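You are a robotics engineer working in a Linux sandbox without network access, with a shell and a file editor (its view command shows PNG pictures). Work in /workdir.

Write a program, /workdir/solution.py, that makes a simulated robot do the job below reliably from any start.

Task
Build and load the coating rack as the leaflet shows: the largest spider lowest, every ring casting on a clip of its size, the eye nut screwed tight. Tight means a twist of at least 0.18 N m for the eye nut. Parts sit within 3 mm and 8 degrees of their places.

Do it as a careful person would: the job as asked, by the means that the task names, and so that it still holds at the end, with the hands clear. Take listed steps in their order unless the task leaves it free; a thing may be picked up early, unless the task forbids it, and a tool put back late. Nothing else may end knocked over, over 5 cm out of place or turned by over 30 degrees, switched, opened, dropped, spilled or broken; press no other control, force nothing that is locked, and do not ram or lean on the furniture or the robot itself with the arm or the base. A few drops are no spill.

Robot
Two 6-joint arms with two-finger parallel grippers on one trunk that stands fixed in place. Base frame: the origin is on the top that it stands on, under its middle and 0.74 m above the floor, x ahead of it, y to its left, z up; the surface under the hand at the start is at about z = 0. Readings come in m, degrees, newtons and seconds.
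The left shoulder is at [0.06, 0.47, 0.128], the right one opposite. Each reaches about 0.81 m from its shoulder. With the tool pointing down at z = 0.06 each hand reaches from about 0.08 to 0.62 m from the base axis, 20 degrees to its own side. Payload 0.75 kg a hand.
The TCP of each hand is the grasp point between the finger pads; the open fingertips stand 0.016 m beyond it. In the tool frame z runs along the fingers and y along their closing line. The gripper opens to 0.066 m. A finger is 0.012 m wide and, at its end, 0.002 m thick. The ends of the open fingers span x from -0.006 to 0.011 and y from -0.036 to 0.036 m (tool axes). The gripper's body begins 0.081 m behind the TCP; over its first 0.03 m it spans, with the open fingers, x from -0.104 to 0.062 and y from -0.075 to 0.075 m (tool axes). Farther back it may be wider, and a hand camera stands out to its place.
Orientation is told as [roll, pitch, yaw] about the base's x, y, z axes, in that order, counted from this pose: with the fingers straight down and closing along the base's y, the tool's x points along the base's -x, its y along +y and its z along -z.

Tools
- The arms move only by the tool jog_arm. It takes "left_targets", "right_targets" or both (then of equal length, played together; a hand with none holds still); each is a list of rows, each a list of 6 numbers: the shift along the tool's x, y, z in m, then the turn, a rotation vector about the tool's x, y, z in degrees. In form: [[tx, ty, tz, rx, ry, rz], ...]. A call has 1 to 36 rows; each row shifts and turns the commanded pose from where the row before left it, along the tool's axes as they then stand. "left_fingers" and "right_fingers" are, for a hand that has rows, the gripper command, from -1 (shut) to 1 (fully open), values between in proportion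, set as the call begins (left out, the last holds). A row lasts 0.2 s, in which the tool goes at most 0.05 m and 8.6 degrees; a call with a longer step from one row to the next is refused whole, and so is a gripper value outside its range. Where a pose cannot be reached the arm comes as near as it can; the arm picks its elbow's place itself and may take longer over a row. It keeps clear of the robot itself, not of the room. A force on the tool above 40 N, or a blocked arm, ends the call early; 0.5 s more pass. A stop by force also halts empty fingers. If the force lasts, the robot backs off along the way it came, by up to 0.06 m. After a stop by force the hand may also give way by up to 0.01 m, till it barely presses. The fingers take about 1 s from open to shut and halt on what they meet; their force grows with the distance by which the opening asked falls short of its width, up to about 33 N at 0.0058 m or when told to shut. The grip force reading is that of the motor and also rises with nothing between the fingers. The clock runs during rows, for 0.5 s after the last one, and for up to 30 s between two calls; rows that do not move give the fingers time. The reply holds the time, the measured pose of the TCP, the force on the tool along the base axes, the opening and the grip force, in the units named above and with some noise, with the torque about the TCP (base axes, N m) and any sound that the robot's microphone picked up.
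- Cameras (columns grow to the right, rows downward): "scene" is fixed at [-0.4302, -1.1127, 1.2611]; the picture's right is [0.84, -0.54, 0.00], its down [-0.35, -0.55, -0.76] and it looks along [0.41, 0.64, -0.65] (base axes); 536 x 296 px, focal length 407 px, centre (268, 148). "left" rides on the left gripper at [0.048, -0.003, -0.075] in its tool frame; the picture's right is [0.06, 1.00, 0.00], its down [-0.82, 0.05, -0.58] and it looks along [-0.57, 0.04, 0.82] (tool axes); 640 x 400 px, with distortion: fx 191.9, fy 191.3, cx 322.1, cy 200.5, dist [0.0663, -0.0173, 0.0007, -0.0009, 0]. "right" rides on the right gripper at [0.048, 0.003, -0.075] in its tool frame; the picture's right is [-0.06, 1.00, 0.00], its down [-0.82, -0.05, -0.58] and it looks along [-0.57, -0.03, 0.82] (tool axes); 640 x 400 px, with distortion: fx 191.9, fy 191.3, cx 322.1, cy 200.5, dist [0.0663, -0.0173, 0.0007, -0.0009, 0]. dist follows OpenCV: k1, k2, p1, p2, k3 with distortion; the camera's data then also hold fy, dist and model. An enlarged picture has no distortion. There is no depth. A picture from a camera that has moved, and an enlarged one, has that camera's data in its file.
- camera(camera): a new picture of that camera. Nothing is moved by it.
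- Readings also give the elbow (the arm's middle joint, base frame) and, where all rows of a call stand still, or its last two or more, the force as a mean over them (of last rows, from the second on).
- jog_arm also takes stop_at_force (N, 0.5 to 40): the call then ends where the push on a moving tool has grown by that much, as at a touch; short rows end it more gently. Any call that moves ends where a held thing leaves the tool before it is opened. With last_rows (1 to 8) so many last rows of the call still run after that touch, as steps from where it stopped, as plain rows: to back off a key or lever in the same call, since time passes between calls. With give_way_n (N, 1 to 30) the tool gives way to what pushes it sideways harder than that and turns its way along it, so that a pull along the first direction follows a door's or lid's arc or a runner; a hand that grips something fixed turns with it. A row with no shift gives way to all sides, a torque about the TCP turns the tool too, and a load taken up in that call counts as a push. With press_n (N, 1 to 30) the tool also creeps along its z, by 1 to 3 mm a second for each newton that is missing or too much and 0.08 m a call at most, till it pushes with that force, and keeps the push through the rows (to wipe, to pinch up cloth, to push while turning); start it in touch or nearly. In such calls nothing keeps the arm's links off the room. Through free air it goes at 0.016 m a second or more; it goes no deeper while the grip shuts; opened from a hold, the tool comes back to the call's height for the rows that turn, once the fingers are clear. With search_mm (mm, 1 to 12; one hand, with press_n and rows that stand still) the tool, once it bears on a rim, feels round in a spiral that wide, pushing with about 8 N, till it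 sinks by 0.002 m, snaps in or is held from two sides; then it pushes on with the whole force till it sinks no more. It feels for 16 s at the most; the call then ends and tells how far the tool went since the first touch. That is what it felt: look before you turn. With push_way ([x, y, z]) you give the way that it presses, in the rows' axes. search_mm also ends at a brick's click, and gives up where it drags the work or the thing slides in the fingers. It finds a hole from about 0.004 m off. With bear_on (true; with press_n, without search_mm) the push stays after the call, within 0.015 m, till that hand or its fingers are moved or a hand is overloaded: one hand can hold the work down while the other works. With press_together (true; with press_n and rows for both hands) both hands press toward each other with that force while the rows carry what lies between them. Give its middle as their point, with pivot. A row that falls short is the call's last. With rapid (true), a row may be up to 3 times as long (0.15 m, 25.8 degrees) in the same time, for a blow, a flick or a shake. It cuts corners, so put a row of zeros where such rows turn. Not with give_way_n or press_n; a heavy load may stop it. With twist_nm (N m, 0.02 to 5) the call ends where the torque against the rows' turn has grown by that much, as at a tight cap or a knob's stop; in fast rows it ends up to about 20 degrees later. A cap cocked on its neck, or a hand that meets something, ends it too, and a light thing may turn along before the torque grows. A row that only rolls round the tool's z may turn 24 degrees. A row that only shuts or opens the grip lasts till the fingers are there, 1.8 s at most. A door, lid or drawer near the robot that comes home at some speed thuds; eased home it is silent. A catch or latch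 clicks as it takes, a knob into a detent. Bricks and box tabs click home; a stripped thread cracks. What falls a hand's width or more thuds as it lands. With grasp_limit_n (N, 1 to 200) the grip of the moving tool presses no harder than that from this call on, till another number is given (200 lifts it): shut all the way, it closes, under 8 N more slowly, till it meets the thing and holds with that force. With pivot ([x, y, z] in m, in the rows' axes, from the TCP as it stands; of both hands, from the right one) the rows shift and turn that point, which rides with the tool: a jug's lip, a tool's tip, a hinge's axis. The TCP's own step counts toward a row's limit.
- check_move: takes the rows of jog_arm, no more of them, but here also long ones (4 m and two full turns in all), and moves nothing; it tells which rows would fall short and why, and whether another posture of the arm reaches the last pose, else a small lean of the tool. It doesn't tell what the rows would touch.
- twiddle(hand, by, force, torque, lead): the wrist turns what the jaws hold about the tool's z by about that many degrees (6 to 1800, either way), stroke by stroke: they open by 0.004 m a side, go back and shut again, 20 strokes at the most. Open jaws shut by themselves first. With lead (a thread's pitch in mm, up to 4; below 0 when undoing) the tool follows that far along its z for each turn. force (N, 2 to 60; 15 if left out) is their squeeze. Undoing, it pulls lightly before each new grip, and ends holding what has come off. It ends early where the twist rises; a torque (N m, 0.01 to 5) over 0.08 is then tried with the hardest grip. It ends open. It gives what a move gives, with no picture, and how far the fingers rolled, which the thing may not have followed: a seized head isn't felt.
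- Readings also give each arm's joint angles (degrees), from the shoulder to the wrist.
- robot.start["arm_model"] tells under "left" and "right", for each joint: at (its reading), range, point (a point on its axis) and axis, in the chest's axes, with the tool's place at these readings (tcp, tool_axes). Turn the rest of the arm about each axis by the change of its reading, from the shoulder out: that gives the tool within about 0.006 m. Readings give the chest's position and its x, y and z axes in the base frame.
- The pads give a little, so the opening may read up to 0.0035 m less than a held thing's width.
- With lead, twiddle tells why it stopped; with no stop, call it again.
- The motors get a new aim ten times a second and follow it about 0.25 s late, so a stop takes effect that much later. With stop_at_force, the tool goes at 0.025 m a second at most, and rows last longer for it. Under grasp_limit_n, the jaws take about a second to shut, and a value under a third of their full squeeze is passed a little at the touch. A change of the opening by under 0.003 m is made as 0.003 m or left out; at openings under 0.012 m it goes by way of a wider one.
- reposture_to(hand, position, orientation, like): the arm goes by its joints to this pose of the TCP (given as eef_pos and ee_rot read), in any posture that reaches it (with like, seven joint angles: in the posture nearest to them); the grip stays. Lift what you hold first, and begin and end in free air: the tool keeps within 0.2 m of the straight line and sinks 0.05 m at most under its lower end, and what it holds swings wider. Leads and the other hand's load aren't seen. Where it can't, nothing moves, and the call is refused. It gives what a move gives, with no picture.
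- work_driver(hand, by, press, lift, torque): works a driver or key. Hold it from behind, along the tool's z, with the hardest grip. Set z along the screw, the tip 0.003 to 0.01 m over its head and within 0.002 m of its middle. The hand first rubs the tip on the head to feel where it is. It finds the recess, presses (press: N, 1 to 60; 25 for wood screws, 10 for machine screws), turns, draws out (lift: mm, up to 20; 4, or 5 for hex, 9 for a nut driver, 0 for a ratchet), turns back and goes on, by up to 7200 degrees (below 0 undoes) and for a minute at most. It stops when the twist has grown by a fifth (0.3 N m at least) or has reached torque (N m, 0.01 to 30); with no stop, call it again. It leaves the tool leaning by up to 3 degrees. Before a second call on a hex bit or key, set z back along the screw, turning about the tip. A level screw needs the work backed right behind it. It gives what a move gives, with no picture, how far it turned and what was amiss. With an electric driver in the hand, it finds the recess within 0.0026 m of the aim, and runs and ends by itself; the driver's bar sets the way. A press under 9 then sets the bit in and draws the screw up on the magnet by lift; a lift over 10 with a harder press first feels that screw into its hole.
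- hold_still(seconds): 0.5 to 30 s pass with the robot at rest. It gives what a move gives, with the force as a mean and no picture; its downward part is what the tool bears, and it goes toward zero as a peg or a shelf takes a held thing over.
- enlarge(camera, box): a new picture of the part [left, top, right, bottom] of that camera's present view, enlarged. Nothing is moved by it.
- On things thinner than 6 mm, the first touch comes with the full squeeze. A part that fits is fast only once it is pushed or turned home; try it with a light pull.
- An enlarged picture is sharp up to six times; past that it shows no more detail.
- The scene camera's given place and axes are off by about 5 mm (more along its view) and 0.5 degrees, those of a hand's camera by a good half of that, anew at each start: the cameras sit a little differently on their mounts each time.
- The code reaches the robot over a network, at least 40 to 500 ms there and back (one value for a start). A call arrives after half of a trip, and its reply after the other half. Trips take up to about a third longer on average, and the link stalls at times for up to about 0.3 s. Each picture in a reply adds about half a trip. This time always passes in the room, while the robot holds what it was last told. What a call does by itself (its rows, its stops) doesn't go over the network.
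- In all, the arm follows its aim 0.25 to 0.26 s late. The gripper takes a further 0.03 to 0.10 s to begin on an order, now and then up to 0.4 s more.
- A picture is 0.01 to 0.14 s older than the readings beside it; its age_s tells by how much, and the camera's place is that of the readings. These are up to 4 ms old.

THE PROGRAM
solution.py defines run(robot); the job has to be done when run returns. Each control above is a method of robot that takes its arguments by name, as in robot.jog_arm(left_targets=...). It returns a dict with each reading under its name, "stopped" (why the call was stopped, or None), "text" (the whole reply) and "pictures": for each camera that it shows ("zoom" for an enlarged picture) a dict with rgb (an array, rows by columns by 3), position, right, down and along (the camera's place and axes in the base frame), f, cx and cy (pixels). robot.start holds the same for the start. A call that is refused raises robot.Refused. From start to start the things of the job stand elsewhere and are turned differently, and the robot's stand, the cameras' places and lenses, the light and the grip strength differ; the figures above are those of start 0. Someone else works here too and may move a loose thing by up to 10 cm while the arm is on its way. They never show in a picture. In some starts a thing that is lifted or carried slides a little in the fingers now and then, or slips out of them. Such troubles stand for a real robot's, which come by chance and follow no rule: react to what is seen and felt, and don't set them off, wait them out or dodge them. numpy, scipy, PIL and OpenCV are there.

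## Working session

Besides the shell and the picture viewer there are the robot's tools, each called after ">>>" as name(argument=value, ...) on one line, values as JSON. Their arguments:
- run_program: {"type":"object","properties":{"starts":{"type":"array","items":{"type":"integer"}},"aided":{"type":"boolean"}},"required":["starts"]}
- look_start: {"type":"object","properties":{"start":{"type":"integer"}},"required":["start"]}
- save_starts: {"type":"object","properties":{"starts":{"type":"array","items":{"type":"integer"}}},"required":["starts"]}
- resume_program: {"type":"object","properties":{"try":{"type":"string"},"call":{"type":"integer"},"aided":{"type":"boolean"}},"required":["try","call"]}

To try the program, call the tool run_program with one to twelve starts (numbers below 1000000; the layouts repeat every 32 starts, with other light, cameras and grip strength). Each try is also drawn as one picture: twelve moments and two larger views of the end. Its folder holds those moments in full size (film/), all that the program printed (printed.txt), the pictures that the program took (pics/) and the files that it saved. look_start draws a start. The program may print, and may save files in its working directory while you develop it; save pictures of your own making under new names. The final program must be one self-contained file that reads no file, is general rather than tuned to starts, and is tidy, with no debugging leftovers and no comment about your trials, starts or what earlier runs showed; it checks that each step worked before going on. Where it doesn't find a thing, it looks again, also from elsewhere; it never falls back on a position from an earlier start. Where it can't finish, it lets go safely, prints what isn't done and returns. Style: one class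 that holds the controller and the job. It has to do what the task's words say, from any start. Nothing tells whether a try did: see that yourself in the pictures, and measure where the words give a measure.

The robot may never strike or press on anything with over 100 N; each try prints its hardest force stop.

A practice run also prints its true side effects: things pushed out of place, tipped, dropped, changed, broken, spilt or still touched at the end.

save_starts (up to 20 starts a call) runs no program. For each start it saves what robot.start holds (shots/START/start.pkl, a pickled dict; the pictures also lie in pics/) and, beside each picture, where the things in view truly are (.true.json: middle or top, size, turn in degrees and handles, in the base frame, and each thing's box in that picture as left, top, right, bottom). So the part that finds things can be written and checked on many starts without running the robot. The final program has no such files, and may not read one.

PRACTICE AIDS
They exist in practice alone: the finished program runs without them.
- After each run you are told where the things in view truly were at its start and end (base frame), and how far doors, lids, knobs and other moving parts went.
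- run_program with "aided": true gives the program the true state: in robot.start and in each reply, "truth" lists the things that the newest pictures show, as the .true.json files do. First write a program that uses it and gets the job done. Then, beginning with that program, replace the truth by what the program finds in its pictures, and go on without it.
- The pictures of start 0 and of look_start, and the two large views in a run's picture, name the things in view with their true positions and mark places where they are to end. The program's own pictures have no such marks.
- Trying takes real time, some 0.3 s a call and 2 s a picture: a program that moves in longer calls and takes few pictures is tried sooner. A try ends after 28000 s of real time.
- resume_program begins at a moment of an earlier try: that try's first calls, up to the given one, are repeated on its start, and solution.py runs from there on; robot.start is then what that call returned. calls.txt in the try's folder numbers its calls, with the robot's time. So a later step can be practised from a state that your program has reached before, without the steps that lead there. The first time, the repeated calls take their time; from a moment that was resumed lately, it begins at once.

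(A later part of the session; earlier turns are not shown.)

```bash
cd /workdir; ls; wc -l src/*; cat dev/build.sh; ls dev; ls runs 2>/dev/null | tail
```

```text
dev
pics
runs
shots
solution.py
src
start0
view
  185 src/a_geom.py
  233 src/b_shapes.py
  153 src/c_vision.py
  235 src/d_motion.py
  372 src/e_seeing.py
  159 src/f_plan.py
  262 src/g_hands.py
   75 src/h_nut.py
   82 src/i_job.py
    4 src/z_end.py
 1760 total
#!/bin/bash
# build.sh [experiment file [run dir, snapshot name]]
cd /workdir
cat src/[a-z]_*.py > dev/core.py
if [ -z "$1" ]; then cp dev/core.py solution.py; else
cat dev/core.py dev/wrap.py $1 > solution.py
if [ -n "$2" ]; then python3 - "$2" "$3" <<'P'
import pickle,sys,base64
e=[e for e in pickle.load(open(sys.argv[1]+'/log.pkl','rb')) if e['kind']=='snap' and e['name']==sys.argv[2]][-1]
open('solution.py','a').write('\nSTATE=%r\nSTATE_N=%d\n'%(base64.b64encode(e['data']),e['n'])); print('resume at call',e['n'])
P
fi; fi
python3 -c "import ast;ast.parse(open('/workdir/solution.py').read())"
a1.py
a2.py
a3.py
a4.py
a5.py
a6.py
a7.py
b1.py
b2.py
base.py
build.sh
bundle.py
c.py
cal11r.pkl
cam.py
core.py
drop1.py
drop2.py
drop3.py
e1.py
e2.py
e3.py
e4.py
ed.py
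fing.py
fit.py
full.py
g1.py
g2.py
g3.py
geo1.py
geo2.py
geo3.py
jl.py
jl2.py
jl3.py
jq.py
kin.py
look.py
m1.py
mont.py
mv.py
n1.py
n2.py
n3.py
n4.py
off.py
p1.py
q1.py
q2.py
rect.py
rest.py
rest38.py
sheet.py
src_ctx5
src_ctx6
src_ctx7
src_ctx8
st.py
t1.py
tags.py
tr.py
truth.py
v.py
w1.py
w10.py
w11.py
w12.py
w2.py
w3.py
w4.py
w5.py
w6.py
w7.py
w8.py
w9.py
wrap.py
x1.py
x10.py
x11.py
x12.py
x2.py
x3.py
x4.py
x5.py
x6.py
x7.py
x8.py
x9.py
zero.py
042_start44
042_start45
042_start46
043_start38
044_start1
044_start2
044_start3
044_start4
044_start5
044_start8
```

```bash
cd /workdir; cat src/a_geom.py src/b_shapes.py
```

```text
"""Builds and loads the coating rack with two arms and their hand cameras.

Every thing is found by fitting its known outline to edges in the pictures. The joint and
camera errors are calibrated on the stand and the tray first. Each part is then measured
before the grip, in the fingers, and again where it ends.
"""
import itertools
from types import SimpleNamespace

import cv2
import numpy as np
from numpy.linalg import inv, norm
from scipy.ndimage import gaussian_filter1d, grey_closing, maximum_filter
from scipy.spatial.distance import cdist
from scipy.spatial.transform import Rotation

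MM = 1e-3
DEG = np.pi / 180
X, Y, Z = np.eye(3)


# ---------------------------------------------------------------- poses (4 x 4 matrices)

def shift(x=0.0, y=0.0, z=0.0):
    pose = np.eye(4)
    pose[:3, 3] = x, y, z
    return pose


def turn(axis, angle):
    pose = np.eye(4)
    pose[:3, :3] = cv2.Rodrigues(np.asarray(axis, float) * angle)[0]
    return pose


def from_twist(twist):
    return shift(*twist[:3]) @ turn(twist[3:], 1.0)


def to_twist(pose):
    return np.r_[pose[:3, 3], Rotation.from_matrix(pose[:3, :3]).as_rotvec()]


def from_axes(position, axes):
    pose = shift(*position)
    pose[:3, :3] = Rotation.from_matrix(np.transpose(axes)).as_matrix()
    return pose


def flat(x, y, yaw=0.0, z=0.0):
    return shift(x, y, z) @ turn(Z, yaw)


def yaw_of(pose):
    return np.arctan2(pose[1, 0], pose[0, 0])


def carried(pose, points):
    return points @ pose[:3, :3].T + pose[:3, 3]


def unit(vectors):
    return vectors / np.maximum(norm(vectors, axis=-1, keepdims=True), 1e-12)


def apart(a, b):
    """Distance between two poses, seen from above."""
    return norm(a[:2, 3] - b[:2, 3])


# ---------------------------------------------------------------- the arms

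HANDS = ('left', 'right')
OTHER = {'left': 'right', 'right': 'left'}
SENSE = {'left': -1, 'right': 1}
SHOULDER = {'left': np.array([0.06, 0.47, 0.128]), 'right': np.array([0.06, -0.47, 0.128])}
UPPER_ARM, FOREARM, HAND_LENGTH = np.array([0.0595, 0, 0.3]), 0.3, 0.1998
ELBOW_HEEL, LONGEST_REACH = np.array([-0.01, 0, 0.3]), 0.597
JOINT_LOW = np.array([-120, -95, 15, -150, 12, -168]) * DEG
JOINT_HIGH = np.array([120, 66, 168, 150, 121, 168]) * DEG
DOWN = turn(Y, np.pi)
FULL_OPENING = 0.066
FINGERTIP = 0.0165
FINGERTIP_CORNERS = np.array([(-0.0025, 0, FINGERTIP), (0.0085, 0, FINGERTIP)])
PAD = np.array([0.003, 0, 0.0115])
MOUNT = {hand: from_axes((0.0475, 0.0028 * s, -0.0753),
                         [(-0.0597 * s, 0.9982, 0), (-0.8168, -0.0489 * s, -0.5748),
                          (-0.5738, -0.0343 * s, 0.8183)]) for hand, s in SENSE.items()}
# Boxes round the gripper in mm (x, |y|, z from and to); the first four ride on a finger.
GRIPPER_BOXES = MM * np.array([
    (-3, 9, 0, 5, 9, 16.5), (-8, 12, 0, 10, -2, 9), (-18, 20, 0, 20, -24, -2),
    (-29, 33, 0, 27, -72, -24), (-25, 25, 0, 79, -102, -70), (20, 65, 0, 11, -94, -67),
    (-120, -20, 0, 25, -140, -89), (-38, 38, 0, 38, -228, -100)])
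GAP_WORTH = np.array([3, 2.5, 1.5, 1.2, 1, 1, 1, 1])


def chain(hand, q):
    """The tool's pose, and a point on each joint's axis with that axis' direction."""
    s = SENSE[hand]
    links = (SHOULDER[hand], 0 * Z, UPPER_ARM, FOREARM * Z, 0 * Z, 0 * Z)
    pose, points, axes = np.eye(4), [], []
    for link, axis, angle in zip(links, (s * Z, Y, Y, s * Z, Y, s * Z), q):
        pose = pose @ shift(*link) @ turn(axis, angle)
        points.append(pose[:3, 3])
        axes.append(pose[:3, :3] @ axis)
    return pose @ shift(z=HAND_LENGTH), np.array(points), np.array(axes)


def jacobian(hand, q, point=None):
    pose, points, axes = chain(hand, q)
    point = pose[:3, 3] if point is None else point
    return np.hstack([np.cross(axes, point - points), axes]).T


def gravity_levers(hand, q):
    return -jacobian(hand, q, carried(chain(hand, q)[0], -0.13 * Z))[2]


def wrist_of(hand, pose):
    return pose[:3, 3] - HAND_LENGTH * pose[:3, 2] - SHOULDER[hand]


def solve_joints(hand, pose):
    """Joint angles with the elbow up; a pose beyond reach gives the stretched arm."""
    wrist, upper = wrist_of(hand, pose), norm(UPPER_ARM)
    out, length = norm(wrist[:2]), norm(wrist)
    bend = np.arccos(min(1.0, (upper ** 2 + length ** 2 - FOREARM ** 2) / (2 * upper * length)))
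    first = np.arctan2(out, wrist[2]) - bend
    second = np.arctan2(out - upper * np.sin(first), wrist[2] - upper * np.cos(first))
    first -= np.arctan2(UPPER_ARM[0], UPPER_ARM[2])
    bearing = np.arctan2(wrist[1], wrist[0])
    rest = turn(Y, -second) @ turn(Z, -bearing) @ pose
    s = SENSE[hand]
    return np.array([s * bearing, first, second - first, s * np.arctan2(rest[1, 2], rest[0, 2]),
                     np.arccos(np.clip(rest[2, 2], -1, 1)), s * np.arctan2(rest[2, 1], -rest[2, 0])])


def reach_left(hand, pose):
    """How far (m, with 1 degree as 1 mm) a pose lies within the arm's limits."""
    spare = LONGEST_REACH - norm(wrist_of(hand, pose))
    if spare < 0:
        return spare
    q = solve_joints(hand, pose)
    return min(spare, np.min(np.minimum(q - JOINT_LOW, JOINT_HIGH - q)) / DEG * MM)


def leaned(hand, pose):
    """The pose, leaning toward the shoulder just as far as the arm needs to get there."""
    across = unit(np.cross(pose[:3, 3] - SHOULDER[hand], Z))
    place = shift(*pose[:3, 3])
    for _ in range(40):
        if norm(wrist_of(hand, pose)) <= LONGEST_REACH:
            break
        pose = place @ turn(across, 2 * DEG) @ inv(place) @ pose
    return pose


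def facing(eye, target, yaw):
    """The tool's pose that puts the camera at `eye` with `target` in the clear part of its view."""
    pose = turn(Z, yaw) @ DOWN
    have, want = pose[:3, :3] @ unit(np.array([-.14, 0, 1])), unit(np.subtract(target, eye))
    axis = np.cross(have, want)
    swing = turn(unit(axis), np.arctan2(norm(axis), have @ want))
    return shift(*eye) @ swing @ pose @ shift(-MOUNT['left'][0, 3], 0, -MOUNT['left'][2, 3])


def room_around(hand, pose, opening, balls):
    """The gap between the gripper and arm and these balls, and under the gripper's body."""
    boxes = GRIPPER_BOXES.copy()
    boxes[:4, 2:4] += opening / 2
    local = carried(inv(pose), balls[:, :3])
    local[:, 1] = np.abs(local[:, 1])
    near = norm(local, axis=1) < .28 + balls[:, 3]
    outside = np.maximum(boxes[:, 0::2] - local[near, None], local[near, None] - boxes[:, 1::2])
    gaps = (norm(np.maximum(outside, 0), axis=2) - balls[near, 3:]) * GAP_WORTH
    q = solve_joints(hand, pose)
    elbow, wrist = chain(hand, q)[1][2:4]
    heel = SHOULDER[hand] + carried(turn(Z, SENSE[hand] * q[0]) @ turn(Y, q[1]), ELBOW_HEEL)
    arm = cdist(np.vstack([heel, np.linspace(elbow, wrist, 8)]), balls[:, :3]) - balls[:, 3] - .04
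    body = boxes[3:].copy()
    body[:, 2] = -body[:, 3]
    floor = pose[2, 3] + np.minimum(body[:, 0::2] * pose[2, :3], body[:, 1::2] * pose[2, :3]).sum(1)
    return min(gaps.min(initial=1.0), arm.min(), floor.min())


# ---------------------------------------------------------------- shapes of the things (mm)
# An outline is a table of samples: place, direction along the edge, direction outward, the
# rounded box section there (half width, half height, radius) and the weights of red, green,
# blue and the blue-to-red ratio under which the thing is brighter than what lies around it.

GREEN, BRASS, WHITE, BLUE = (-.7, 1, -.3, 0), (.5, .5, -1, 0), (0, 0, 1, 0), (-.8, 0, .4, 0)
DARK, LIGHT, BRIGHT_STEEL = (-.33, -.33, -.34, 0), (.33, .33, .34, 0), (-.7, 0, 1.4, 0)
MIRROR = (0, 0, 0, 1)
SHARP = (0, 0, 0)
TO_METRES = np.repeat([MM, 1, 1, MM, 1], (3, 3, 3, 3, 4))
FLANGE_TOP, POST_TOP, STUD_TOP = 0.018, 0.126, 0.148
TRAY_FLOOR, RING_ON_TRAY, RING_ON_ARM = 0.008, 0.020, 0.002
TRAY_HALF = np.array([0.112, 0.135])
# size: reach of the spider's arms, place of its clips, turn of its hole; the half length and
# half width of the ring's hole and the ring's wall
SIZES = {'large': (104.4, 75, 0, 19, 8.1, 8.1), 'medium': (87, 62, 45, 15.7, 7.1, 7),
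         'small': (70, 50, 0, 12, 6.1, 5.9)}
# Half of a ring's outer edge: shares of the hole's half length and half width, plus walls.
RING_EDGE = np.array([(0, -1, 0, -.94), (1, -1, .3, -.89), (1, -1, .95, -.55), (1, -1, 1, 0),
                      (1, 1, .81, .2), (1, 1, .64, .75), (1, 1, .1, 1.2), (.55, 1, 0, 1.38),
                      (0, 1, 0, 1.43)])
NUT = SimpleNamespace(radius=11.4, barrel=14.3, eye=29.5, eye_radius=14.3, wire=3.9)


def samples(places, along, outward, section, colour):
    parts = (places, along, outward, section, colour)
    return np.hstack([np.broadcast_to(part, (len(places), np.shape(part)[-1])) for part in parts])


def line(start, end, outward, section, colour, count):
    start, way = np.array(start, float), np.subtract(end, start)
    along = unit(way)
    outward = unit(outward - along * (along @ outward))
    places = start + np.outer((np.arange(count) + .5) / count, way)
    return samples(places, along, outward, section, colour)


def bar(start, end, across, section, colour, count):
    return np.vstack([line(start, end, side * across, section, colour, count) for side in (1, -1)])


def circle(radius, z, side, section, colour, count, first=0, last=360):
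    angles = (first + (np.arange(count) + .5) / count * (last - first)) * DEG
    out = np.c_[np.cos(angles), np.sin(angles), 0 * angles]
    return samples(out * radius + z * Z, np.cross(Z, out), out * side, section, colour)


def cylinder(radius, height, colour, count, first=0, last=360):
    return circle(radius - 1, height / 2, 1, (1, height / 2, .4), colour, count, first, last)


def end_face(radius, z, outward, colour, count, first, last):
    """The upper rim at one end of a cylinder that lies on its side."""
    rim = circle(radius, z, 1, SHARP, colour, count, first, last)
    rim[:, 6:9] = outward
    return rim


def moved(edges, pose):
    rotation = pose[:3, :3].T
    return np.hstack([carried(pose, edges[:, :3]), edges[:, 3:6] @ rotation,
                      edges[:, 6:9] @ rotation, edges[:, 9:]])


def around(edges, count):
    return np.vstack([moved(edges, turn(Z, 2 * np.pi * k / count)) for k in range(count)])


def beads(start, end, radius):
    """Balls (x, y, z, radius) in a row: the body of a thing, for sight lines and clearance."""
    count = 1 + int(np.ceil(norm(np.subtract(end, start)) / radius))
    return np.c_[np.linspace(start, end, count), np.full(count, radius)]


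def hoop(radius, z, ball):
    out = circle(radius, z, 1, SHARP, WHITE, int(2 * np.pi * radius / ball) + 1)[:, :3]
    return np.c_[out, np.full(len(out), ball)]


def moved_balls(balls, pose):
    return np.c_[carried(pose, balls[:, :3]), balls[:, 3]]


def grasps(point, width, yaws, tilts=range(-45, 46, 9), cost=0.0, frame=np.eye(4), spare=14):
    """Poses of the tool with its pads at this point, turned and then tilted about their closing line."""
    return [SimpleNamespace(
        pose=shift(*np.multiply(point, MM)) @ frame @ turn(Z, yaw * DEG) @ turn(Y, tilt * DEG) @ DOWN @ shift(*-PAD),
        width=width * MM, opening=min((width + spare) * MM, FULL_OPENING), cost=cost + (tilt / 40) ** 2)
        for yaw in yaws for tilt in tilts]


def shape(edges, balls, colour, blob, symmetry, grasps=(), height=0, step=3, rest=np.eye(4)):
    """blob: radius and height of the patch by which the thing is first noticed; symmetry: the
    turns that leave it the same (0: any); step: the first search's grid; rest: how it lies."""
    edges = np.vstack(edges) * TO_METRES
    return SimpleNamespace(edges=edges, balls=np.vstack(balls) * MM, colour=np.array(colour),
                           blob=np.array(blob) * MM, symmetry=symmetry, grasps=grasps,
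                           height=height * MM, rest=rest, step=step * MM,
                           radius=norm(edges[:, :3] - height * MM / 2 * Z, axis=1).max())


def spider_shape(tip, clip, hole_turn, half_length, half_width, _):
    section, z = (.745 * half_width, .7, .4), 1.9
    long, wide = .9 * half_length - 4.25, half_width - 3.3
    hole = line((5.3, -4, 19.7), (5.3, 4, 19.7), -X, SHARP, LIGHT, 3)
    arm = np.vstack([
        bar((16, 0, z), (clip - long - 9, 0, z), Y, section, GREEN, 7),
        bar((tip - 5, 0, z), (tip - 1, 0, z), Y, section, GREEN, 2),
        line((tip - 1, -3, z), (tip - 1, 3, z), X, (1, .7, .4), GREEN, 3),
        bar((clip - long + 1, 0, 14.9), (clip + long - 1, 0, 14.9), Y, (wide, .2, 0), WHITE, 3),
        bar((clip, -2.5, 14.9), (clip, 2.5, 14.9), X, (long, .2, 0), WHITE, 2),
        cylinder(12.25, 20, GREEN, 4, 33, 57), moved(hole, turn(Z, hole_turn * DEG))])
    body = np.vstack([beads((16, 0, z), (tip - 4, 0, z), 4),
                      beads((clip - long, 0, 10), (clip + long, 0, 10), 4.5)])
    balls = [moved_balls(body, turn(Z, k * np.pi / 2)) for k in range(4)] + [(0, 0, 10, 12.3)]
    return shape([around(arm, 4)], balls, GREEN, (13, 12), 4,
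                 grasps((0, 0, 12.5), 24, range(0, 360, 15)), 20)


def ring_shape(half_length, half_width, wall):
    """Its origin lies under the middle of the hole; the bulged side is toward +y."""
    hole = np.array([half_length, half_width])
    outer = np.c_[RING_EDGE[:, :2] * hole + RING_EDGE[:, 2:] * wall, np.full(len(RING_EDGE), 2.5)]
    inner = np.c_[np.array([(0, 1), (1, 1), (1, -1), (0, -1)]) * hole, np.full(4, 3.2)]
    edges = []
    for points, half in ((outer, 2.5), (inner, .8)):
        for start, end in zip(points, points[1:]):
            out, count = unit(np.cross(end - start, Z)), int(norm(end - start) / 3.5) + 1
            for mirror in ((1, 1, 1), (-1, 1, 1)):
                edges.append(line((start - half * out) * mirror, (end - half * out) * mirror,
                                  out * mirror, (half,) * 3, WHITE, count))
    a, b = hole + wall / 2
    corners = [(a, -b, 2.5), (a, b + 1, 2.5), (-a, b + 1, 2.5), (-a, -b, 2.5), (a, -b, 2.5)]
    balls = [beads(p, q, wall / 2) for p, q in zip(corners, corners[1:])]
    by_sides = grasps((0, .245 * wall, 2.7), np.ptp(outer[:, 1]), (0, 180), range(-50, 51, 5))
    by_ends = grasps((0, 0, 2.7), 2 * (half_length + wall), (90, 270), range(-40, 41, 10), 3)
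    by_wall = [grasp for side, thick in ((-1, .94 * wall), (1, 1.43 * wall)) for grasp in grasps(
        (0, side * (half_width + thick / 2), 2.7), thick, (0, 180), range(-30, 31, 15), 4, spare=8)]
    return shape(edges, balls, WHITE, (.8 * a, 3), 1, by_sides + by_ends + by_wall, 5, step=2)


def nut_shape(lying):
    """Its eye stands in the plane of x and z. Only the faces that mirror the ceiling show."""
    upright = shift(z=NUT.eye) @ turn(X, np.pi / 2)
    band, up, arc = (3.4, shift(y=.6), (20, -25, 205)) if lying else (3, shift(z=2), (12, 48, 132))
    edges = [moved(circle(NUT.eye_radius, 0, side, (band,) * 3, MIRROR, *arc), up @ upright)
             for side in (1, -1)]
    balls = [moved_balls(hoop(NUT.eye_radius, 0, NUT.wire), upright), hoop(5.5, 5.5, 6), hoop(4.5, 12, 6)]
    if not lying:
        edges.append(circle(NUT.radius - .2, NUT.barrel, 1, SHARP, MIRROR, 28))
        return shape(edges, balls, MIRROR, (13, 25), 2, grasps((0, 0, 8), 22, (0, 180)), 48, 1.5)
    edges += [end_face(NUT.radius, .4, -Z, MIRROR, 8, 35, 145),
              bar(1.5 * Z + Y, (NUT.barrel - 1) * Z + Y, X, (NUT.radius - 1,) * 3, MIRROR, 4)]
    across = grasps((0, 1.2, NUT.eye), 2 * (NUT.eye_radius + NUT.wire), (0, 180), range(-44, 45, 4),
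                    frame=turn(X, -102.5 * DEG) @ turn(Z, np.pi / 2))
    for roll, tilt in itertools.product(range(-30, 31, 15), range(-140, -85, 13)):
        across += grasps((0, 0, 6), 22, (0, 180), (0,), 2 + (roll / 40) ** 2 + ((tilt + 102) / 40) ** 2,
                         turn(Z, roll * DEG) @ turn(X, tilt * DEG) @ turn(Z, np.pi / 2))
    return shape(edges, balls, MIRROR, (17, 12), 1, across, 48, 1.6,
                 shift(0, 24 * MM, 13.6 * MM) @ turn(X, 102.5 * DEG))


def spacer_shape(lying):
    balls, blob = [hoop(7, 5, 5), hoop(7.5, 11.5, 4.5)], (12, 14)
    if not lying:
        edges = [circle(11.9, 15.8, 1, SHARP, WHITE, 28), circle(7.5, 15.3, -1, SHARP, WHITE, 20)]
        return shape(edges, balls, BRIGHT_STEEL, blob, 0, grasps((0, 0, 9.5), 23, range(0, 360, 30)), 16, 1.5)
    edges = [bar(2 * Z, 14 * Z, X, (11.9,) * 3, WHITE, 7), end_face(11.7, .3, -Z, WHITE, 12, 20, 160),
             end_face(11.7, 15.7, Z, WHITE, 12, 20, 160)]
    across = grasps((0, 0, 8), 23, (0, 180), range(-48, 49, 4), frame=turn(X, -np.pi / 2) @ turn(Z, np.pi / 2))
    return shape(edges, balls, BRIGHT_STEEL, blob, 2, across, 16, 1.5, shift(0, 8 * MM, 11.9 * MM) @ turn(X, np.pi / 2))


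def leaflet_shape():
    lean = np.array([148, 0, 257])
    edges = [line((0, -205, 0), (0, 205, 0), -X, SHARP, WHITE, 24)]
    edges += [line(210 * side, 210 * side + .4 * lean, side, SHARP, WHITE, 8) for side in (Y, -Y)]
    rows = [share * lean + 12 * unit(np.cross(Y, lean)) for share in np.linspace(.03, .97, 15)]
    rows += [(185 - 37 * share, 0, 257 * share) for share in np.linspace(.04, .9, 10)]
    balls = [beads(row - 200 * Y, row + 200 * Y, 14) for row in np.array(rows)]
    return shape(edges, balls, WHITE, (0, 0), 1, step=10)


def tray_shape():
    section = (1, 3, .5)
    sides = np.vstack([line((110.9, -125, 3), (110.9, 125, 3), X, section, BLUE, 16),
                       line((-102, 133.9, 3), (102, 133.9, 3), Y, section, BLUE, 16)])
    floor = [beads((x, -127, -8), (x, 127, -8), 12) for x in np.linspace(-104, 104, 11)]
    ribs = [beads((-95, y, 14.5), (95, y, 14.5), 6.5) for y in (-99, -33, 33, 99)]
    return shape([around(sides, 2)], floor + ribs, BLUE, (120, 6), 2, step=10)


def finger_edges(opening):
    corners = np.array([(-2.5, 0, 16.5), (8.3, 0, 16.5), (7.45, 2.1, 16.1), (-17.9, 4.1, -24.8),
                        (12.63, 14.66, -11.8)]) + opening / MM / 2 * Y
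    edges = []
    for side in (1, -1):
        back, front, outer, up_back, up_outer = corners * (1, side, 1)
        edges += [line(back + X, front - X, np.array([0, -side, .3]), SHARP, DARK, 6),
                  line(back - Z, up_back, np.array([-.3, -side, 0]), SHARP, DARK, 12),
                  line(outer - Z, up_outer, np.array([1, 0, .5]), SHARP, DARK, 12)]
    return np.vstack(edges) * TO_METRES


POST_BALLS = [beads((0, 0, 22), (0, 0, 122), 7), beads((0, 0, 130), (0, 0, 144), 4)]
SHAPES = {
    'stand': shape([circle(64, 5.2, 1, (2, 5.2, 1), DARK, 56), circle(13.9, 16.5, 1, SHARP, LIGHT, 16),
                    bar((0, 0, 135), (0, 0, 144), X, (3.9, 3.9, 3.9), BRIGHT_STEEL, 5)],
                   POST_BALLS + [hoop(58, 3, 8), hoop(42, 1, 9)], DARK, (66, 10), 0, step=6),
    'post': shape([around(line((5, -4, 16.3), (5, 4, 16.3), X, SHARP, DARK, 8), 4),
                   bar((0, 0, 17), (0, 0, 26), X, (5, 5, 0), DARK, 8),
                   circle(13.9, 16, 1, SHARP, LIGHT, 24)],
                  [beads((0, 0, 22), (0, 0, 122), 5.5)], DARK, (0, 0), 4, step=.6),
    'spacer': spacer_shape(False), 'lying spacer': spacer_shape(True),
    'collar': shape([cylinder(13.9, 9.8, BRASS, 32), circle(6.5, 9, -1, SHARP, BRASS, 16)],
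                    [hoop(9.3, 5, 4.8)], BRASS, (14, 7), 0, grasps((0, 0, 6.5), 27, range(0, 360, 30)), 10, step=2),
    'nut': nut_shape(False), 'lying nut': nut_shape(True), 'leaflet': leaflet_shape(), 'tray': tray_shape(),
    **{size + ' spider': spider_shape(*sizes) for size, sizes in SIZES.items()},
    **{size + ' ring': ring_shape(*sizes[3:]) for size, sizes in SIZES.items()}}
SPIDERS = tuple(size + ' spider' for size in SIZES)
RINGS = tuple(size + ' ring' for size in SIZES)
NUTS, SPACERS = ('nut', 'lying nut'), ('spacer', 'lying spacer')
PARTS = SPIDERS + RINGS + NUTS + SPACERS + ('collar',)
STOOD_UP = {'lying nut': 'nut', 'lying spacer': 'spacer'}
# The nut's edges are soft, and show best in pixels of this size.
NUT_PIXEL = .6 * MM
# A nut or spacer that is let go with this much lean falls onto its base.
NEARLY_UPRIGHT = shift(z=3 * MM) @ turn(X, 15 * DEG)
# The room that the loaded rack will take.
RACK_ROOM = MM * np.vstack([hoop(SIZES[size][0] - 14, 42 + 36 * tier, 14) for tier, size in enumerate(SIZES)])
MAST = np.vstack([beads((0, 0, 0), (0, 0, .06), .055), beads((0, 0, .06), (-.02, 0, .4), .035)])
# The room's walls, just beyond the table's far and left edges, as huge balls placed from the stand.
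WALLS = np.array([(100.43, 0, 0, 100), (0, 100.72, 0, 100)])
```

```bash
cd /workdir; cat src/c_vision.py src/d_motion.py
```

```text
# ---------------------------------------------------------------- fitting outlines to pictures

def project(picture, points):
    """Pixels of points that are given in the camera's frame."""
    depth = np.maximum(points[..., 2], 1e-3)
    x, y = points[..., 0] / depth, points[..., 1] / depth
    k1, k2, p1, p2 = picture.get('dist', np.zeros(4))[:4]
    r2 = np.minimum(x * x + y * y, 4.5)
    gain = 1 + k1 * r2 + k2 * r2 * r2
    u = x * gain + 2 * p1 * x * y + p2 * (r2 + 2 * x * x)
    v = y * gain + 2 * p2 * x * y + p1 * (r2 + 2 * y * y)
    return np.stack([u * picture['f'] + picture['cx'] - .5,
                     v * picture.get('fy', picture['f']) + picture['cy'] - .5], -1)


def channels(rgb):
    """Red, green, blue, and the ratio of blue to red, which shadows leave alone."""
    rgb = rgb.astype(np.float32)
    return np.dstack([rgb, 150 * np.log((rgb[..., 2] + 10) / (rgb[..., 0] + 10))])


def shrunk(picture, scale):
    rgb = cv2.resize(picture['rgb'], None, fx=scale, fy=scale, interpolation=cv2.INTER_AREA)
    lens = {key: picture[key] * scale for key in ('f', 'fy', 'cx', 'cy') if key in picture}
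    return dict(picture, rgb=rgb, image=channels(rgb), **lens)


def paled(picture):
    """The picture with paleness in place of blue: it shows grey things well even in deep shade."""
    image = picture['image'].copy()
    image[..., 2] = 75 * np.log(image[..., 2] + 10) - 1.5 * np.abs(image[..., 3])
    return dict(picture, image=image)


def pixels_at(image, uv):
    return cv2.remap(image, uv.astype(np.float32), None, cv2.INTER_LINEAR,
                     borderMode=cv2.BORDER_REPLICATE)


def in_frame(picture, uv, border=4):
    rows, columns = picture['rgb'].shape[:2]
    return np.all((uv > border) & (uv < (columns - 1 - border, rows - 1 - border)), axis=-1)


def silhouette(edges, eye):
    """The point of each section that a sight line grazes, and the outward normal there."""
    centre, along, out = edges[:, :3], edges[:, 3:6], edges[:, 6:9]
    wide, high, radius = edges[:, 9:10], edges[:, 10:11], edges[:, 11:12]
    up = np.cross(along, out)
    points = centre
    for _ in range(2):
        normal = unit(np.cross(along, points - eye))
        normal *= np.where(np.sum(normal * out, 1, keepdims=True) < 0, -1, 1)
        corner = np.sign(np.sum(normal * up, 1, keepdims=True))
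        points = centre + out * (wide - radius) + up * (high - radius) * corner + normal * radius
    return points, normal


def edge_pixels(picture, seen, edges):
    """For a thing at `seen` in the camera's frame: its outline in space and in the picture."""
    points, normal = silhouette(edges, inv(seen)[:3, 3])
    uv = project(picture, carried(seen, points))
    along = unit(project(picture, carried(seen, points + 1e-5 * edges[:, 3:6])) - uv)
    outward = (project(picture, carried(seen, points + 1e-5 * normal)) - uv) / 1e-5
    across = along[:, ::-1] * (-1, 1)
    scale = np.sum(across * outward, 1)
    return SimpleNamespace(points=points, normal=normal, uv=uv, along=along,
                           across=across * np.sign(scale)[:, None], scale=np.abs(scale) + 1e-6)


def behind_balls(points, eye, balls):
    sight = points - eye
    length = norm(sight, axis=1, keepdims=True)
    centres = balls[:, :3] - eye
    depth = sight / length @ centres.T
    miss = np.sum(centres ** 2, 1) - depth ** 2
    return np.any((miss < balls[:, 3] ** 2) & (depth < length - balls[:, 3]) & (depth > 0), axis=1)


def behind_fingers(points, eye, opening):
    """Points and eye in the tool's frame; the sight lines are judged where they pass the tips."""
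    rise = points[..., 2:] - eye[2]
    tips = eye + (points - eye) * (FINGERTIP - eye[2]) / np.maximum(rise, 1e-3)
    x, beyond = tips[..., 0], np.abs(tips[..., 1]) - opening / 2
    inner = beyond > -1.5 * MM + np.maximum(0, -2.5 * MM - x) * (4.5 * opening + .05)
    outer = x < np.maximum(-1 * MM, 10 * MM - beyond * .25)
    between = (np.abs(points[..., 1]) < opening / 2 - MM) & (points[..., 2] < FINGERTIP)
    return inner & outer & ~between | (rise[..., 0] < 5 * MM)


def nearest_edges(picture, outline, colours, reach):
    """How far outward (m) the picture's edge lies from each sample, and whether there is one."""
    span = np.maximum(reach * outline.scale, 1.5)[:, None]
    half = min(np.ceil(np.median(span) * 1.5), 90) + 3
    steps = np.arange(-half, half + .1, .5)
    grid = outline.uv[:, None] + outline.across[:, None] * steps[:, None]
    rgb = sum(pixels_at(picture['image'], grid + side * outline.along[:, None]) for side in (-1, 0, 1))
    change = gaussian_filter1d(rgb, 1.8, axis=1, order=1) / -1.5
    slope = np.einsum('nmc,nc->nm', change, colours)
    peak = (slope[:, 1:-1] >= slope[:, :-2]) & (slope[:, 1:-1] > slope[:, 2:])
    weight = peak * np.minimum(slope[:, 1:-1], 20 + .2 * slope[:, 1:-1])
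    best = np.argmax(weight * np.exp(-(steps[1:-1] / span) ** 2), axis=1) + 1
    before, at, after = (slope[np.arange(len(best)), best + k] for k in (-1, 0, 1))
    offset = steps[best] + .25 * (before - after) / np.minimum(before - 2 * at + after, -1e-6)
    return offset / outline.scale, (at > 2.5) & (np.abs(offset) < 1.3 * span[:, 0])


def fit_outline(picture, seen, edges, prior, reach, tolerance=.6 * MM):
    """Refines `seen`. prior: the information matrix of a twist from it, in the thing's axes."""
    start = seen
    for width in np.geomspace(reach, tolerance, 5):
        outline = edge_pixels(picture, seen, edges)
        offset, found = nearest_edges(picture, outline, edges[:, 12:], width)
        rows = np.hstack([outline.normal, np.cross(outline.points, outline.normal)])
        noise = np.hypot(.3 / outline.scale, .12 * MM)
        gone, step = to_twist(inv(start) @ seen), np.zeros(6)
        for spread in (1, .5, .3, .3):
            scale = np.maximum(spread * width, noise)
            weight = found / noise ** 2 / (1 + ((offset - rows @ step) / scale) ** 2) ** 2 / 3
            information = rows.T * weight @ rows
            pull = rows.T @ (weight * offset)
            step = np.linalg.solve(information + prior, pull - prior @ gone)
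        seen = seen @ from_twist(step)
    good = found & (np.abs(offset - rows @ step) < np.maximum(tolerance, .8 / outline.scale))
    return SimpleNamespace(seen=seen, information=information, pull=pull - information @ step,
                           count=int(good.sum()), share=good.mean(), good=good, outline=outline)


def best_on_grid(picture, camera, edges, pose, centre, radius, yaws, step):
    """The pose, slid over the table and turned about `centre`, whose outline best meets edges."""
    blur = max(.7, .55 * step * picture['f'] / norm(camera[:3, 3] - pose[:3, 3]))
    shrink = min(1.0, 1.5 / blur)
    image = cv2.resize(picture['image'], None, fx=shrink, fy=shrink, interpolation=cv2.INTER_AREA)
    image = cv2.GaussianBlur(image, (0, 0), blur * shrink)
    dv, du = (slope * 2.5 * blur * shrink for slope in np.gradient(image, axis=(0, 1)))
    ticks = np.arange(-round(radius / step), round(radius / step) + 1) * step
    slides = np.array([(x, y, 0) for x in ticks for y in ticks if np.hypot(x, y) < radius + step])
    best = (-np.inf, pose)
    for yaw in yaws:
        turned = shift(*centre) @ turn(Z, yaw) @ shift(*-centre) @ pose
        seen = inv(camera) @ turned
        outline = edge_pixels(picture, seen, edges)
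        uv = project(picture, carried(seen, outline.points)[:, None] + slides @ camera[:3, :3])
        small = (uv + .5) * shrink - .5
        across = outline.across[:, None]
        slope = pixels_at(du, small) * across[..., :1] + pixels_at(dv, small) * across[..., 1:]
        contrast = -np.einsum('nmc,nc->nm', slope, edges[:, 12:])
        score = np.sum((np.tanh(contrast / 18) + contrast / 250) * in_frame(picture, uv), axis=0)
        if score.max() > best[0]:
            best = (score.max(), shift(*slides[score.argmax()]) @ turned)
    return best[1]


# ---------------------------------------------------------------- the controller and the job

# Spread of the joints' offsets, of their sag and of the camera's seat, and of one look's noise.
ERROR_SPREAD = np.r_[np.array([1, 1.5, 1.5, 3, 3, 3]) * DEG, .001, .02, .03, .15, .15, .001,
                     .003, .003, .004, .01, .01, .01]
LOOK_NOISE = np.repeat([.25 * MM, .08 * DEG], 3)
FINGER_NOISE = np.repeat([.15 * MM, .4 * DEG], 3)
# How far a thing may be from where it is expected: shifts and turns about the room's axes.
ROUGHLY = np.array([.02, .02, .015, .07, .07, .3])
LOOSELY = np.array([.03, .03, .0007, .01, .01, .5])
RESTING = np.array([.01, .01, .0015, .006, .006, .3])
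LEANING = np.array([.01, .01, .002, .25, .25, .3])
ON_BASE = np.array([.01, .01, .006, .1, .1, .3])
ON_TABLE = np.array([.01, .01, .0001, .002, .002, .3])
ON_POST = np.array([.002, .002, .0015, .02, .02, .2])
IN_FINGERS = np.array([.003, .003, .002, .05, .05, .05])
HOVER, OVER_CLIP, ENTRY = 0.035, 0.03, STUD_TOP + 0.012
# Farther from the camera than this, a thing's place is too unsure.
CLEAR_SIGHT = 0.62
# How a fallen ring may lie: the height of its middle above the floor there, and its lean.
FALLEN = ([(height * MM, X, 0) for height in (2.5, 8.5, 14.5, 20)]
          + [(10 * MM, axis, lean * DEG) for axis in (X, Y) for lean in (-25, 25)]
          + [(14 * MM, X, lean * DEG) for lean in (-55, 55)])
RELAY_COST, SPIDER_PLAY = 3.0, 2 * DEG
# Small shifts and turns that free a part which catches on the post.
WIGGLES = [np.eye(4)] + [flat(x * MM, y * MM, yaw * DEG) for x, y, yaw in (
    (2, 0, 4), (0, 2, -4), (-2, 0, 4), (0, -2, -4), (0, 0, 0))]
# The nut: how high its base stands when it meets the thread, the thread's pitch, how far the
# wrist turns either way, and the twist (N m) to reach, with a margin over the 0.18 asked.
THREAD_START, PITCH, WRIST_RANGE, TIGHT = STUD_TOP - 0.0075, 1.25 * MM, 160 * DEG, 0.25
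ON_EYE = shift(z=0.04) @ DOWN
# What is to be found at the start, and later on, when a spacer may have fallen on its side.
LAID_OUT = {SPIDERS: 3, ('collar',): 1, ('spacer',): 3, NUTS: 1}
STOCK = {('tray',): 1, RINGS: 12, SPIDERS: 3, ('collar',): 1, NUTS: 1, SPACERS: 3}
RINGS_BY_SIZE = {(kind,): 4 for kind in RINGS}
SEARCH_PLACES = {
    'left': ((.28, .28), (.18, .15), (.42, .40), (.30, .0), (.45, .1), (.15, .4), (.3, .6)),
    'right': ((.30, -.15), (.47, -.35), (.18, -.42), (.62, -.28), (.46, .0), (.33, -.5), (.15, -.1),
              (.55, -.6), (.3, .1))}


class RackBuilder:
    """Drives both arms, keeps track of the things on the table and does the job.

    A step that fails raises RuntimeError; the step above it tries again or gives up.
    """

    def __init__(self, robot):
        self.robot = robot
        self.reply = robot.start
        self.aim = {hand: self.reading(hand) for hand in HANDS}
        self.aim_unsure = dict.fromkeys(HANDS, True)
        self.lag_learned = {hand: np.zeros((3, 6)) for hand in HANDS}
        self.errors = {hand: np.zeros(18) for hand in HANDS}
        self.lens = {hand: robot.start['pictures'][hand] for hand in HANDS}
        self.told_mount = {hand: inv(self.reading(hand)) @ self.told_camera(self.lens[hand])
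                           for hand in HANDS}
        self.held = dict.fromkeys(HANDS)
        self.stand, self.things, self.sightings = None, [], []
        self.last_seen, self.failed_ways = [], []
        self.nut_tight = False
        self.random = np.random.default_rng(1)

    # ------------------------------------------------------------ where the arms are

    def reading(self, hand):
        pose = shift(*self.reply[hand + '_eef_pos'])
        pose[:3, :3] = Rotation.from_euler('xyz', self.reply[hand + '_ee_rot'], degrees=True).as_matrix()
        return pose @ DOWN

    @staticmethod
    def told_camera(picture):
        return from_axes(picture['position'], [picture[axis] for axis in ('right', 'down', 'along')])

    def joints(self, hand):
        return solve_joints(hand, self.reading(hand))

    def joint_errors(self, hand, q):
        return self.errors[hand][:6] + self.errors[hand][6:12] * gravity_levers(hand, q)

    def tool(self, hand, q=None):
        """Where the tool truly is at these (or the present) joint readings."""
        q = self.joints(hand) if q is None else q
        return chain(hand, q + self.joint_errors(hand, q))[0]

    def joints_for(self, hand, pose):
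        q = solve_joints(hand, leaned(hand, pose))
        return np.clip(q - self.joint_errors(hand, q - self.joint_errors(hand, q)), JOINT_LOW, JOINT_HIGH)

    def mount(self, hand):
        return MOUNT[hand] @ from_twist(self.errors[hand][12:])

    def opening(self, hand):
        return self.reply[hand + '_gripper_width']

    def bearing(self, hand):
        """Whether the hand presses on something, beyond what the joints' friction feigns."""
        return self.reply[hand + '_wrist_force'][2] > 10

    # ------------------------------------------------------------ moving

    def lag(self, hand, q, way):
        """Command minus reading while each joint slides `way` (-1, 1), or rests mid-play (0)."""
        out = norm(wrist_of(hand, chain(hand, q)[0])[:2])
        level = np.sin(q[1] + q[2])
        low = np.array([-.12, .39 - 4.85 * out, -.8 * level, -.13, -.16, -.12]) * DEG
        high = np.array([.12, .34 - 1.55 * out, -.1 * level, .13, .16, .12]) * DEG
        low, high = low + self.lag_learned[hand][-1], high + self.lag_learned[hand][1]
        return (high + low) / 2 + way * (high - low) / 2

    def drive(self, hand, commands, pace=1.0, rest=3, **options):
        """Sends the arm through these joint commands; False if something stopped it."""
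        rows = []
        for q in commands:
            target = chain(hand, q)[0]
            way = to_twist(inv(self.aim[hand]) @ target)
            count = int(max(norm(way[:3]) / .035, norm(way[3:]) / (7.5 * DEG)) / pace) + 1
            for left in range(count, 0, -1):
                step = to_twist(inv(self.aim[hand]) @ target) / left
                self.aim[hand] = self.aim[hand] @ from_twist(step)
                rows.append(np.r_[step[:3], step[3:] / DEG].tolist())
        rows += [[0.0] * 6] * rest
        for first in range(0, len(rows), 36):
            self.reply = self.robot.jog_arm(**{hand + '_targets': rows[first:first + 36]}, **options)
            if self.reply['stopped'] or 'out of reach' in self.reply['text']:
                self.lose_aim(hand)
                return False
        return True

    def lose_aim(self, hand):
        q = self.joints(hand)
        self.aim[hand] = chain(hand, q + self.lag(hand, q, 0))[0]
        self.aim_unsure[hand] = True

    def aim_at(self, hand, q):
        """Gives the arm a joint command close to its present one. Unlike rows, this is absolute."""
        aim = chain(hand, q)[0]
        try:
            self.reply = self.robot.reposture_to(
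                hand=hand, position=aim[:3, 3].tolist(), like=(np.insert(q, 2, 0) / DEG).tolist(),
                orientation=Rotation.from_matrix((aim @ DOWN)[:3, :3]).as_euler('xyz', True).tolist())
        except self.robot.Refused:
            return self.drive(hand, [q])
        self.aim[hand], self.aim_unsure[hand] = aim, False
        if self.reply['stopped']:
            self.lose_aim(hand)
        return not self.reply['stopped']

    def follow(self, hand, path, **options):
        """Takes the joint readings along this path, with the friction's lag made up for."""
        path = [self.joints(hand)] + list(path)
        ways = [np.clip((b - a) / (.1 * DEG), -1, 1) for a, b in zip(path, path[1:])]
        commands = [q + self.lag(hand, q, way) for q, way in zip(path, ways[:1] + ways)]
        return self.drive(hand, commands, **options)

    def straight(self, hand, start, goal, step=.02):
        way = to_twist(inv(start) @ goal)
        count = int(max(norm(way[:3]) / step, norm(way[3:]) / (6 * DEG))) + 1
        return [self.joints_for(hand, start @ from_twist(way * k / count)) for k in range(1, count + 1)]

    def glide(self, hand, goal, pace=.4, **options):
        return self.follow(hand, self.straight(hand, self.tool(hand), goal, .03 * pace), pace=pace,
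                           **options)

    def rise(self, hand, height, pace=.5):
        return self.glide(hand, shift(z=height) @ self.tool(hand), pace)

    def settle(self, hand, goal, within=.5 * MM, tries=8):
        """Nudges the joints that are off, and learns their play, until the tool is at the goal."""
        wanted, extra = self.joints_for(hand, goal), np.zeros((3, 6))
        effect = jacobian(hand, wanted) * np.array([1, 1, .7, .07, .07, .07])[:, None]
        damped = np.linalg.solve(effect.T @ effect + .02 ** 2 * np.eye(6), effect.T @ effect)
        for count in range(tries):
            q = self.joints(hand)
            if norm(effect @ (wanted - q)) < within * (1 + count / 8):
                return True
            if self.bearing(hand):
                return False
            step = damped @ (wanted - q)
            way = np.sign(step).astype(int) * (norm(effect, axis=0) * np.abs(step) > .4 * within)
            target = q + step * np.abs(way)
            if not self.aim_at(hand, target + self.lag(hand, q, way) + extra[way, range(6)]):
                return False
            short = np.clip(target - self.joints(hand), -.3 * DEG, .3 * DEG)
            for side in (-1, 1):
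                extra[side] += .3 * short * (way == side)
                learned = self.lag_learned[hand][side] + .2 * short * (way == side)
                self.lag_learned[hand][side] = np.clip(learned, -.8 * DEG, .8 * DEG)
        if norm(effect @ (wanted - self.joints(hand))) < 3 * within:
            return True
        self.lag_learned[hand] /= 2
        return False

    def obstacles(self, *besides):
        walls = [WALLS + (*self.stand.pose[:3, 3], 0)] if self.stand else []
        return np.vstack([MAST] + walls + [moved_balls(thing.shape.balls, thing.pose)
                                           for thing in self.all_but(*besides, *self.held.values())])

    def room_to_pass(self, hand, pose, balls):
        gap = room_around(hand, pose, self.opening(hand), balls)
        thing = self.held[hand]
        if thing:
            load = moved_balls(thing.shape.balls, pose @ thing.grip)
            gap = min(gap, np.min(cdist(load[:, :3], balls[:, :3]) - balls[:, 3] - load[:, 3:]))
        return gap

    def travel(self, hand, goal):
        """Up, across at the lowest height that clears everything known, and down to the goal."""
        if self.aim_unsure[hand] and self.tool(hand)[2, 3] > .06:
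            self.aim_at(hand, solve_joints(hand, self.aim[hand]))
        start, balls, best = self.tool(hand), self.obstacles(), (-np.inf, None)
        for swing_delay, height in itertools.product((1, .4, 2.5), (.07, .12, .17, .21, .25, .3, .35)):
            ends = [shift(z=max(0, height - end[2, 3])) @ end for end in (start, goal)]
            up, down = self.straight(hand, start, ends[0]), self.straight(hand, goal, ends[1])[::-1]
            count = int(np.abs((down[0] - up[-1]) * (1.8, 1.8, 1.3, 1, 1, 1)).max() / (7 * DEG)) + 2
            shares = np.linspace(0, 1, 2 * count - 1)[:, None] ** (swing_delay, 1, 1, 1, 1, 1)
            across = up[-1] + shares * (down[0] - up[-1])
            poses = [self.tool(hand, q) for q in across]
            gap = min(min(self.room_to_pass(hand, pose, balls), pose[2, 3] - .03) for pose in poses)
            if gap > best[0] + MM:
                best = (gap, up + list(across[2::2]) + down[1:] + [self.joints_for(hand, goal)])
            if gap > .02:
                break
        if not self.follow(hand, best[1], rest=4):
            raise RuntimeError(f'the {hand} arm was stopped on its way')

    def park(self, hand):
        goal = flat(.25, SHOULDER[hand][1], z=.27) @ DOWN
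        if norm(self.tool(hand)[:3, 3] - goal[:3, 3]) > .05:
            self.travel(hand, goal)

    def set_fingers(self, hand, opening, **options):
        command = float(np.clip(2 * opening / FULL_OPENING - 1, -1, 1))
        self.drive(hand, [], rest=2, **{hand + '_fingers': command}, **options)
```

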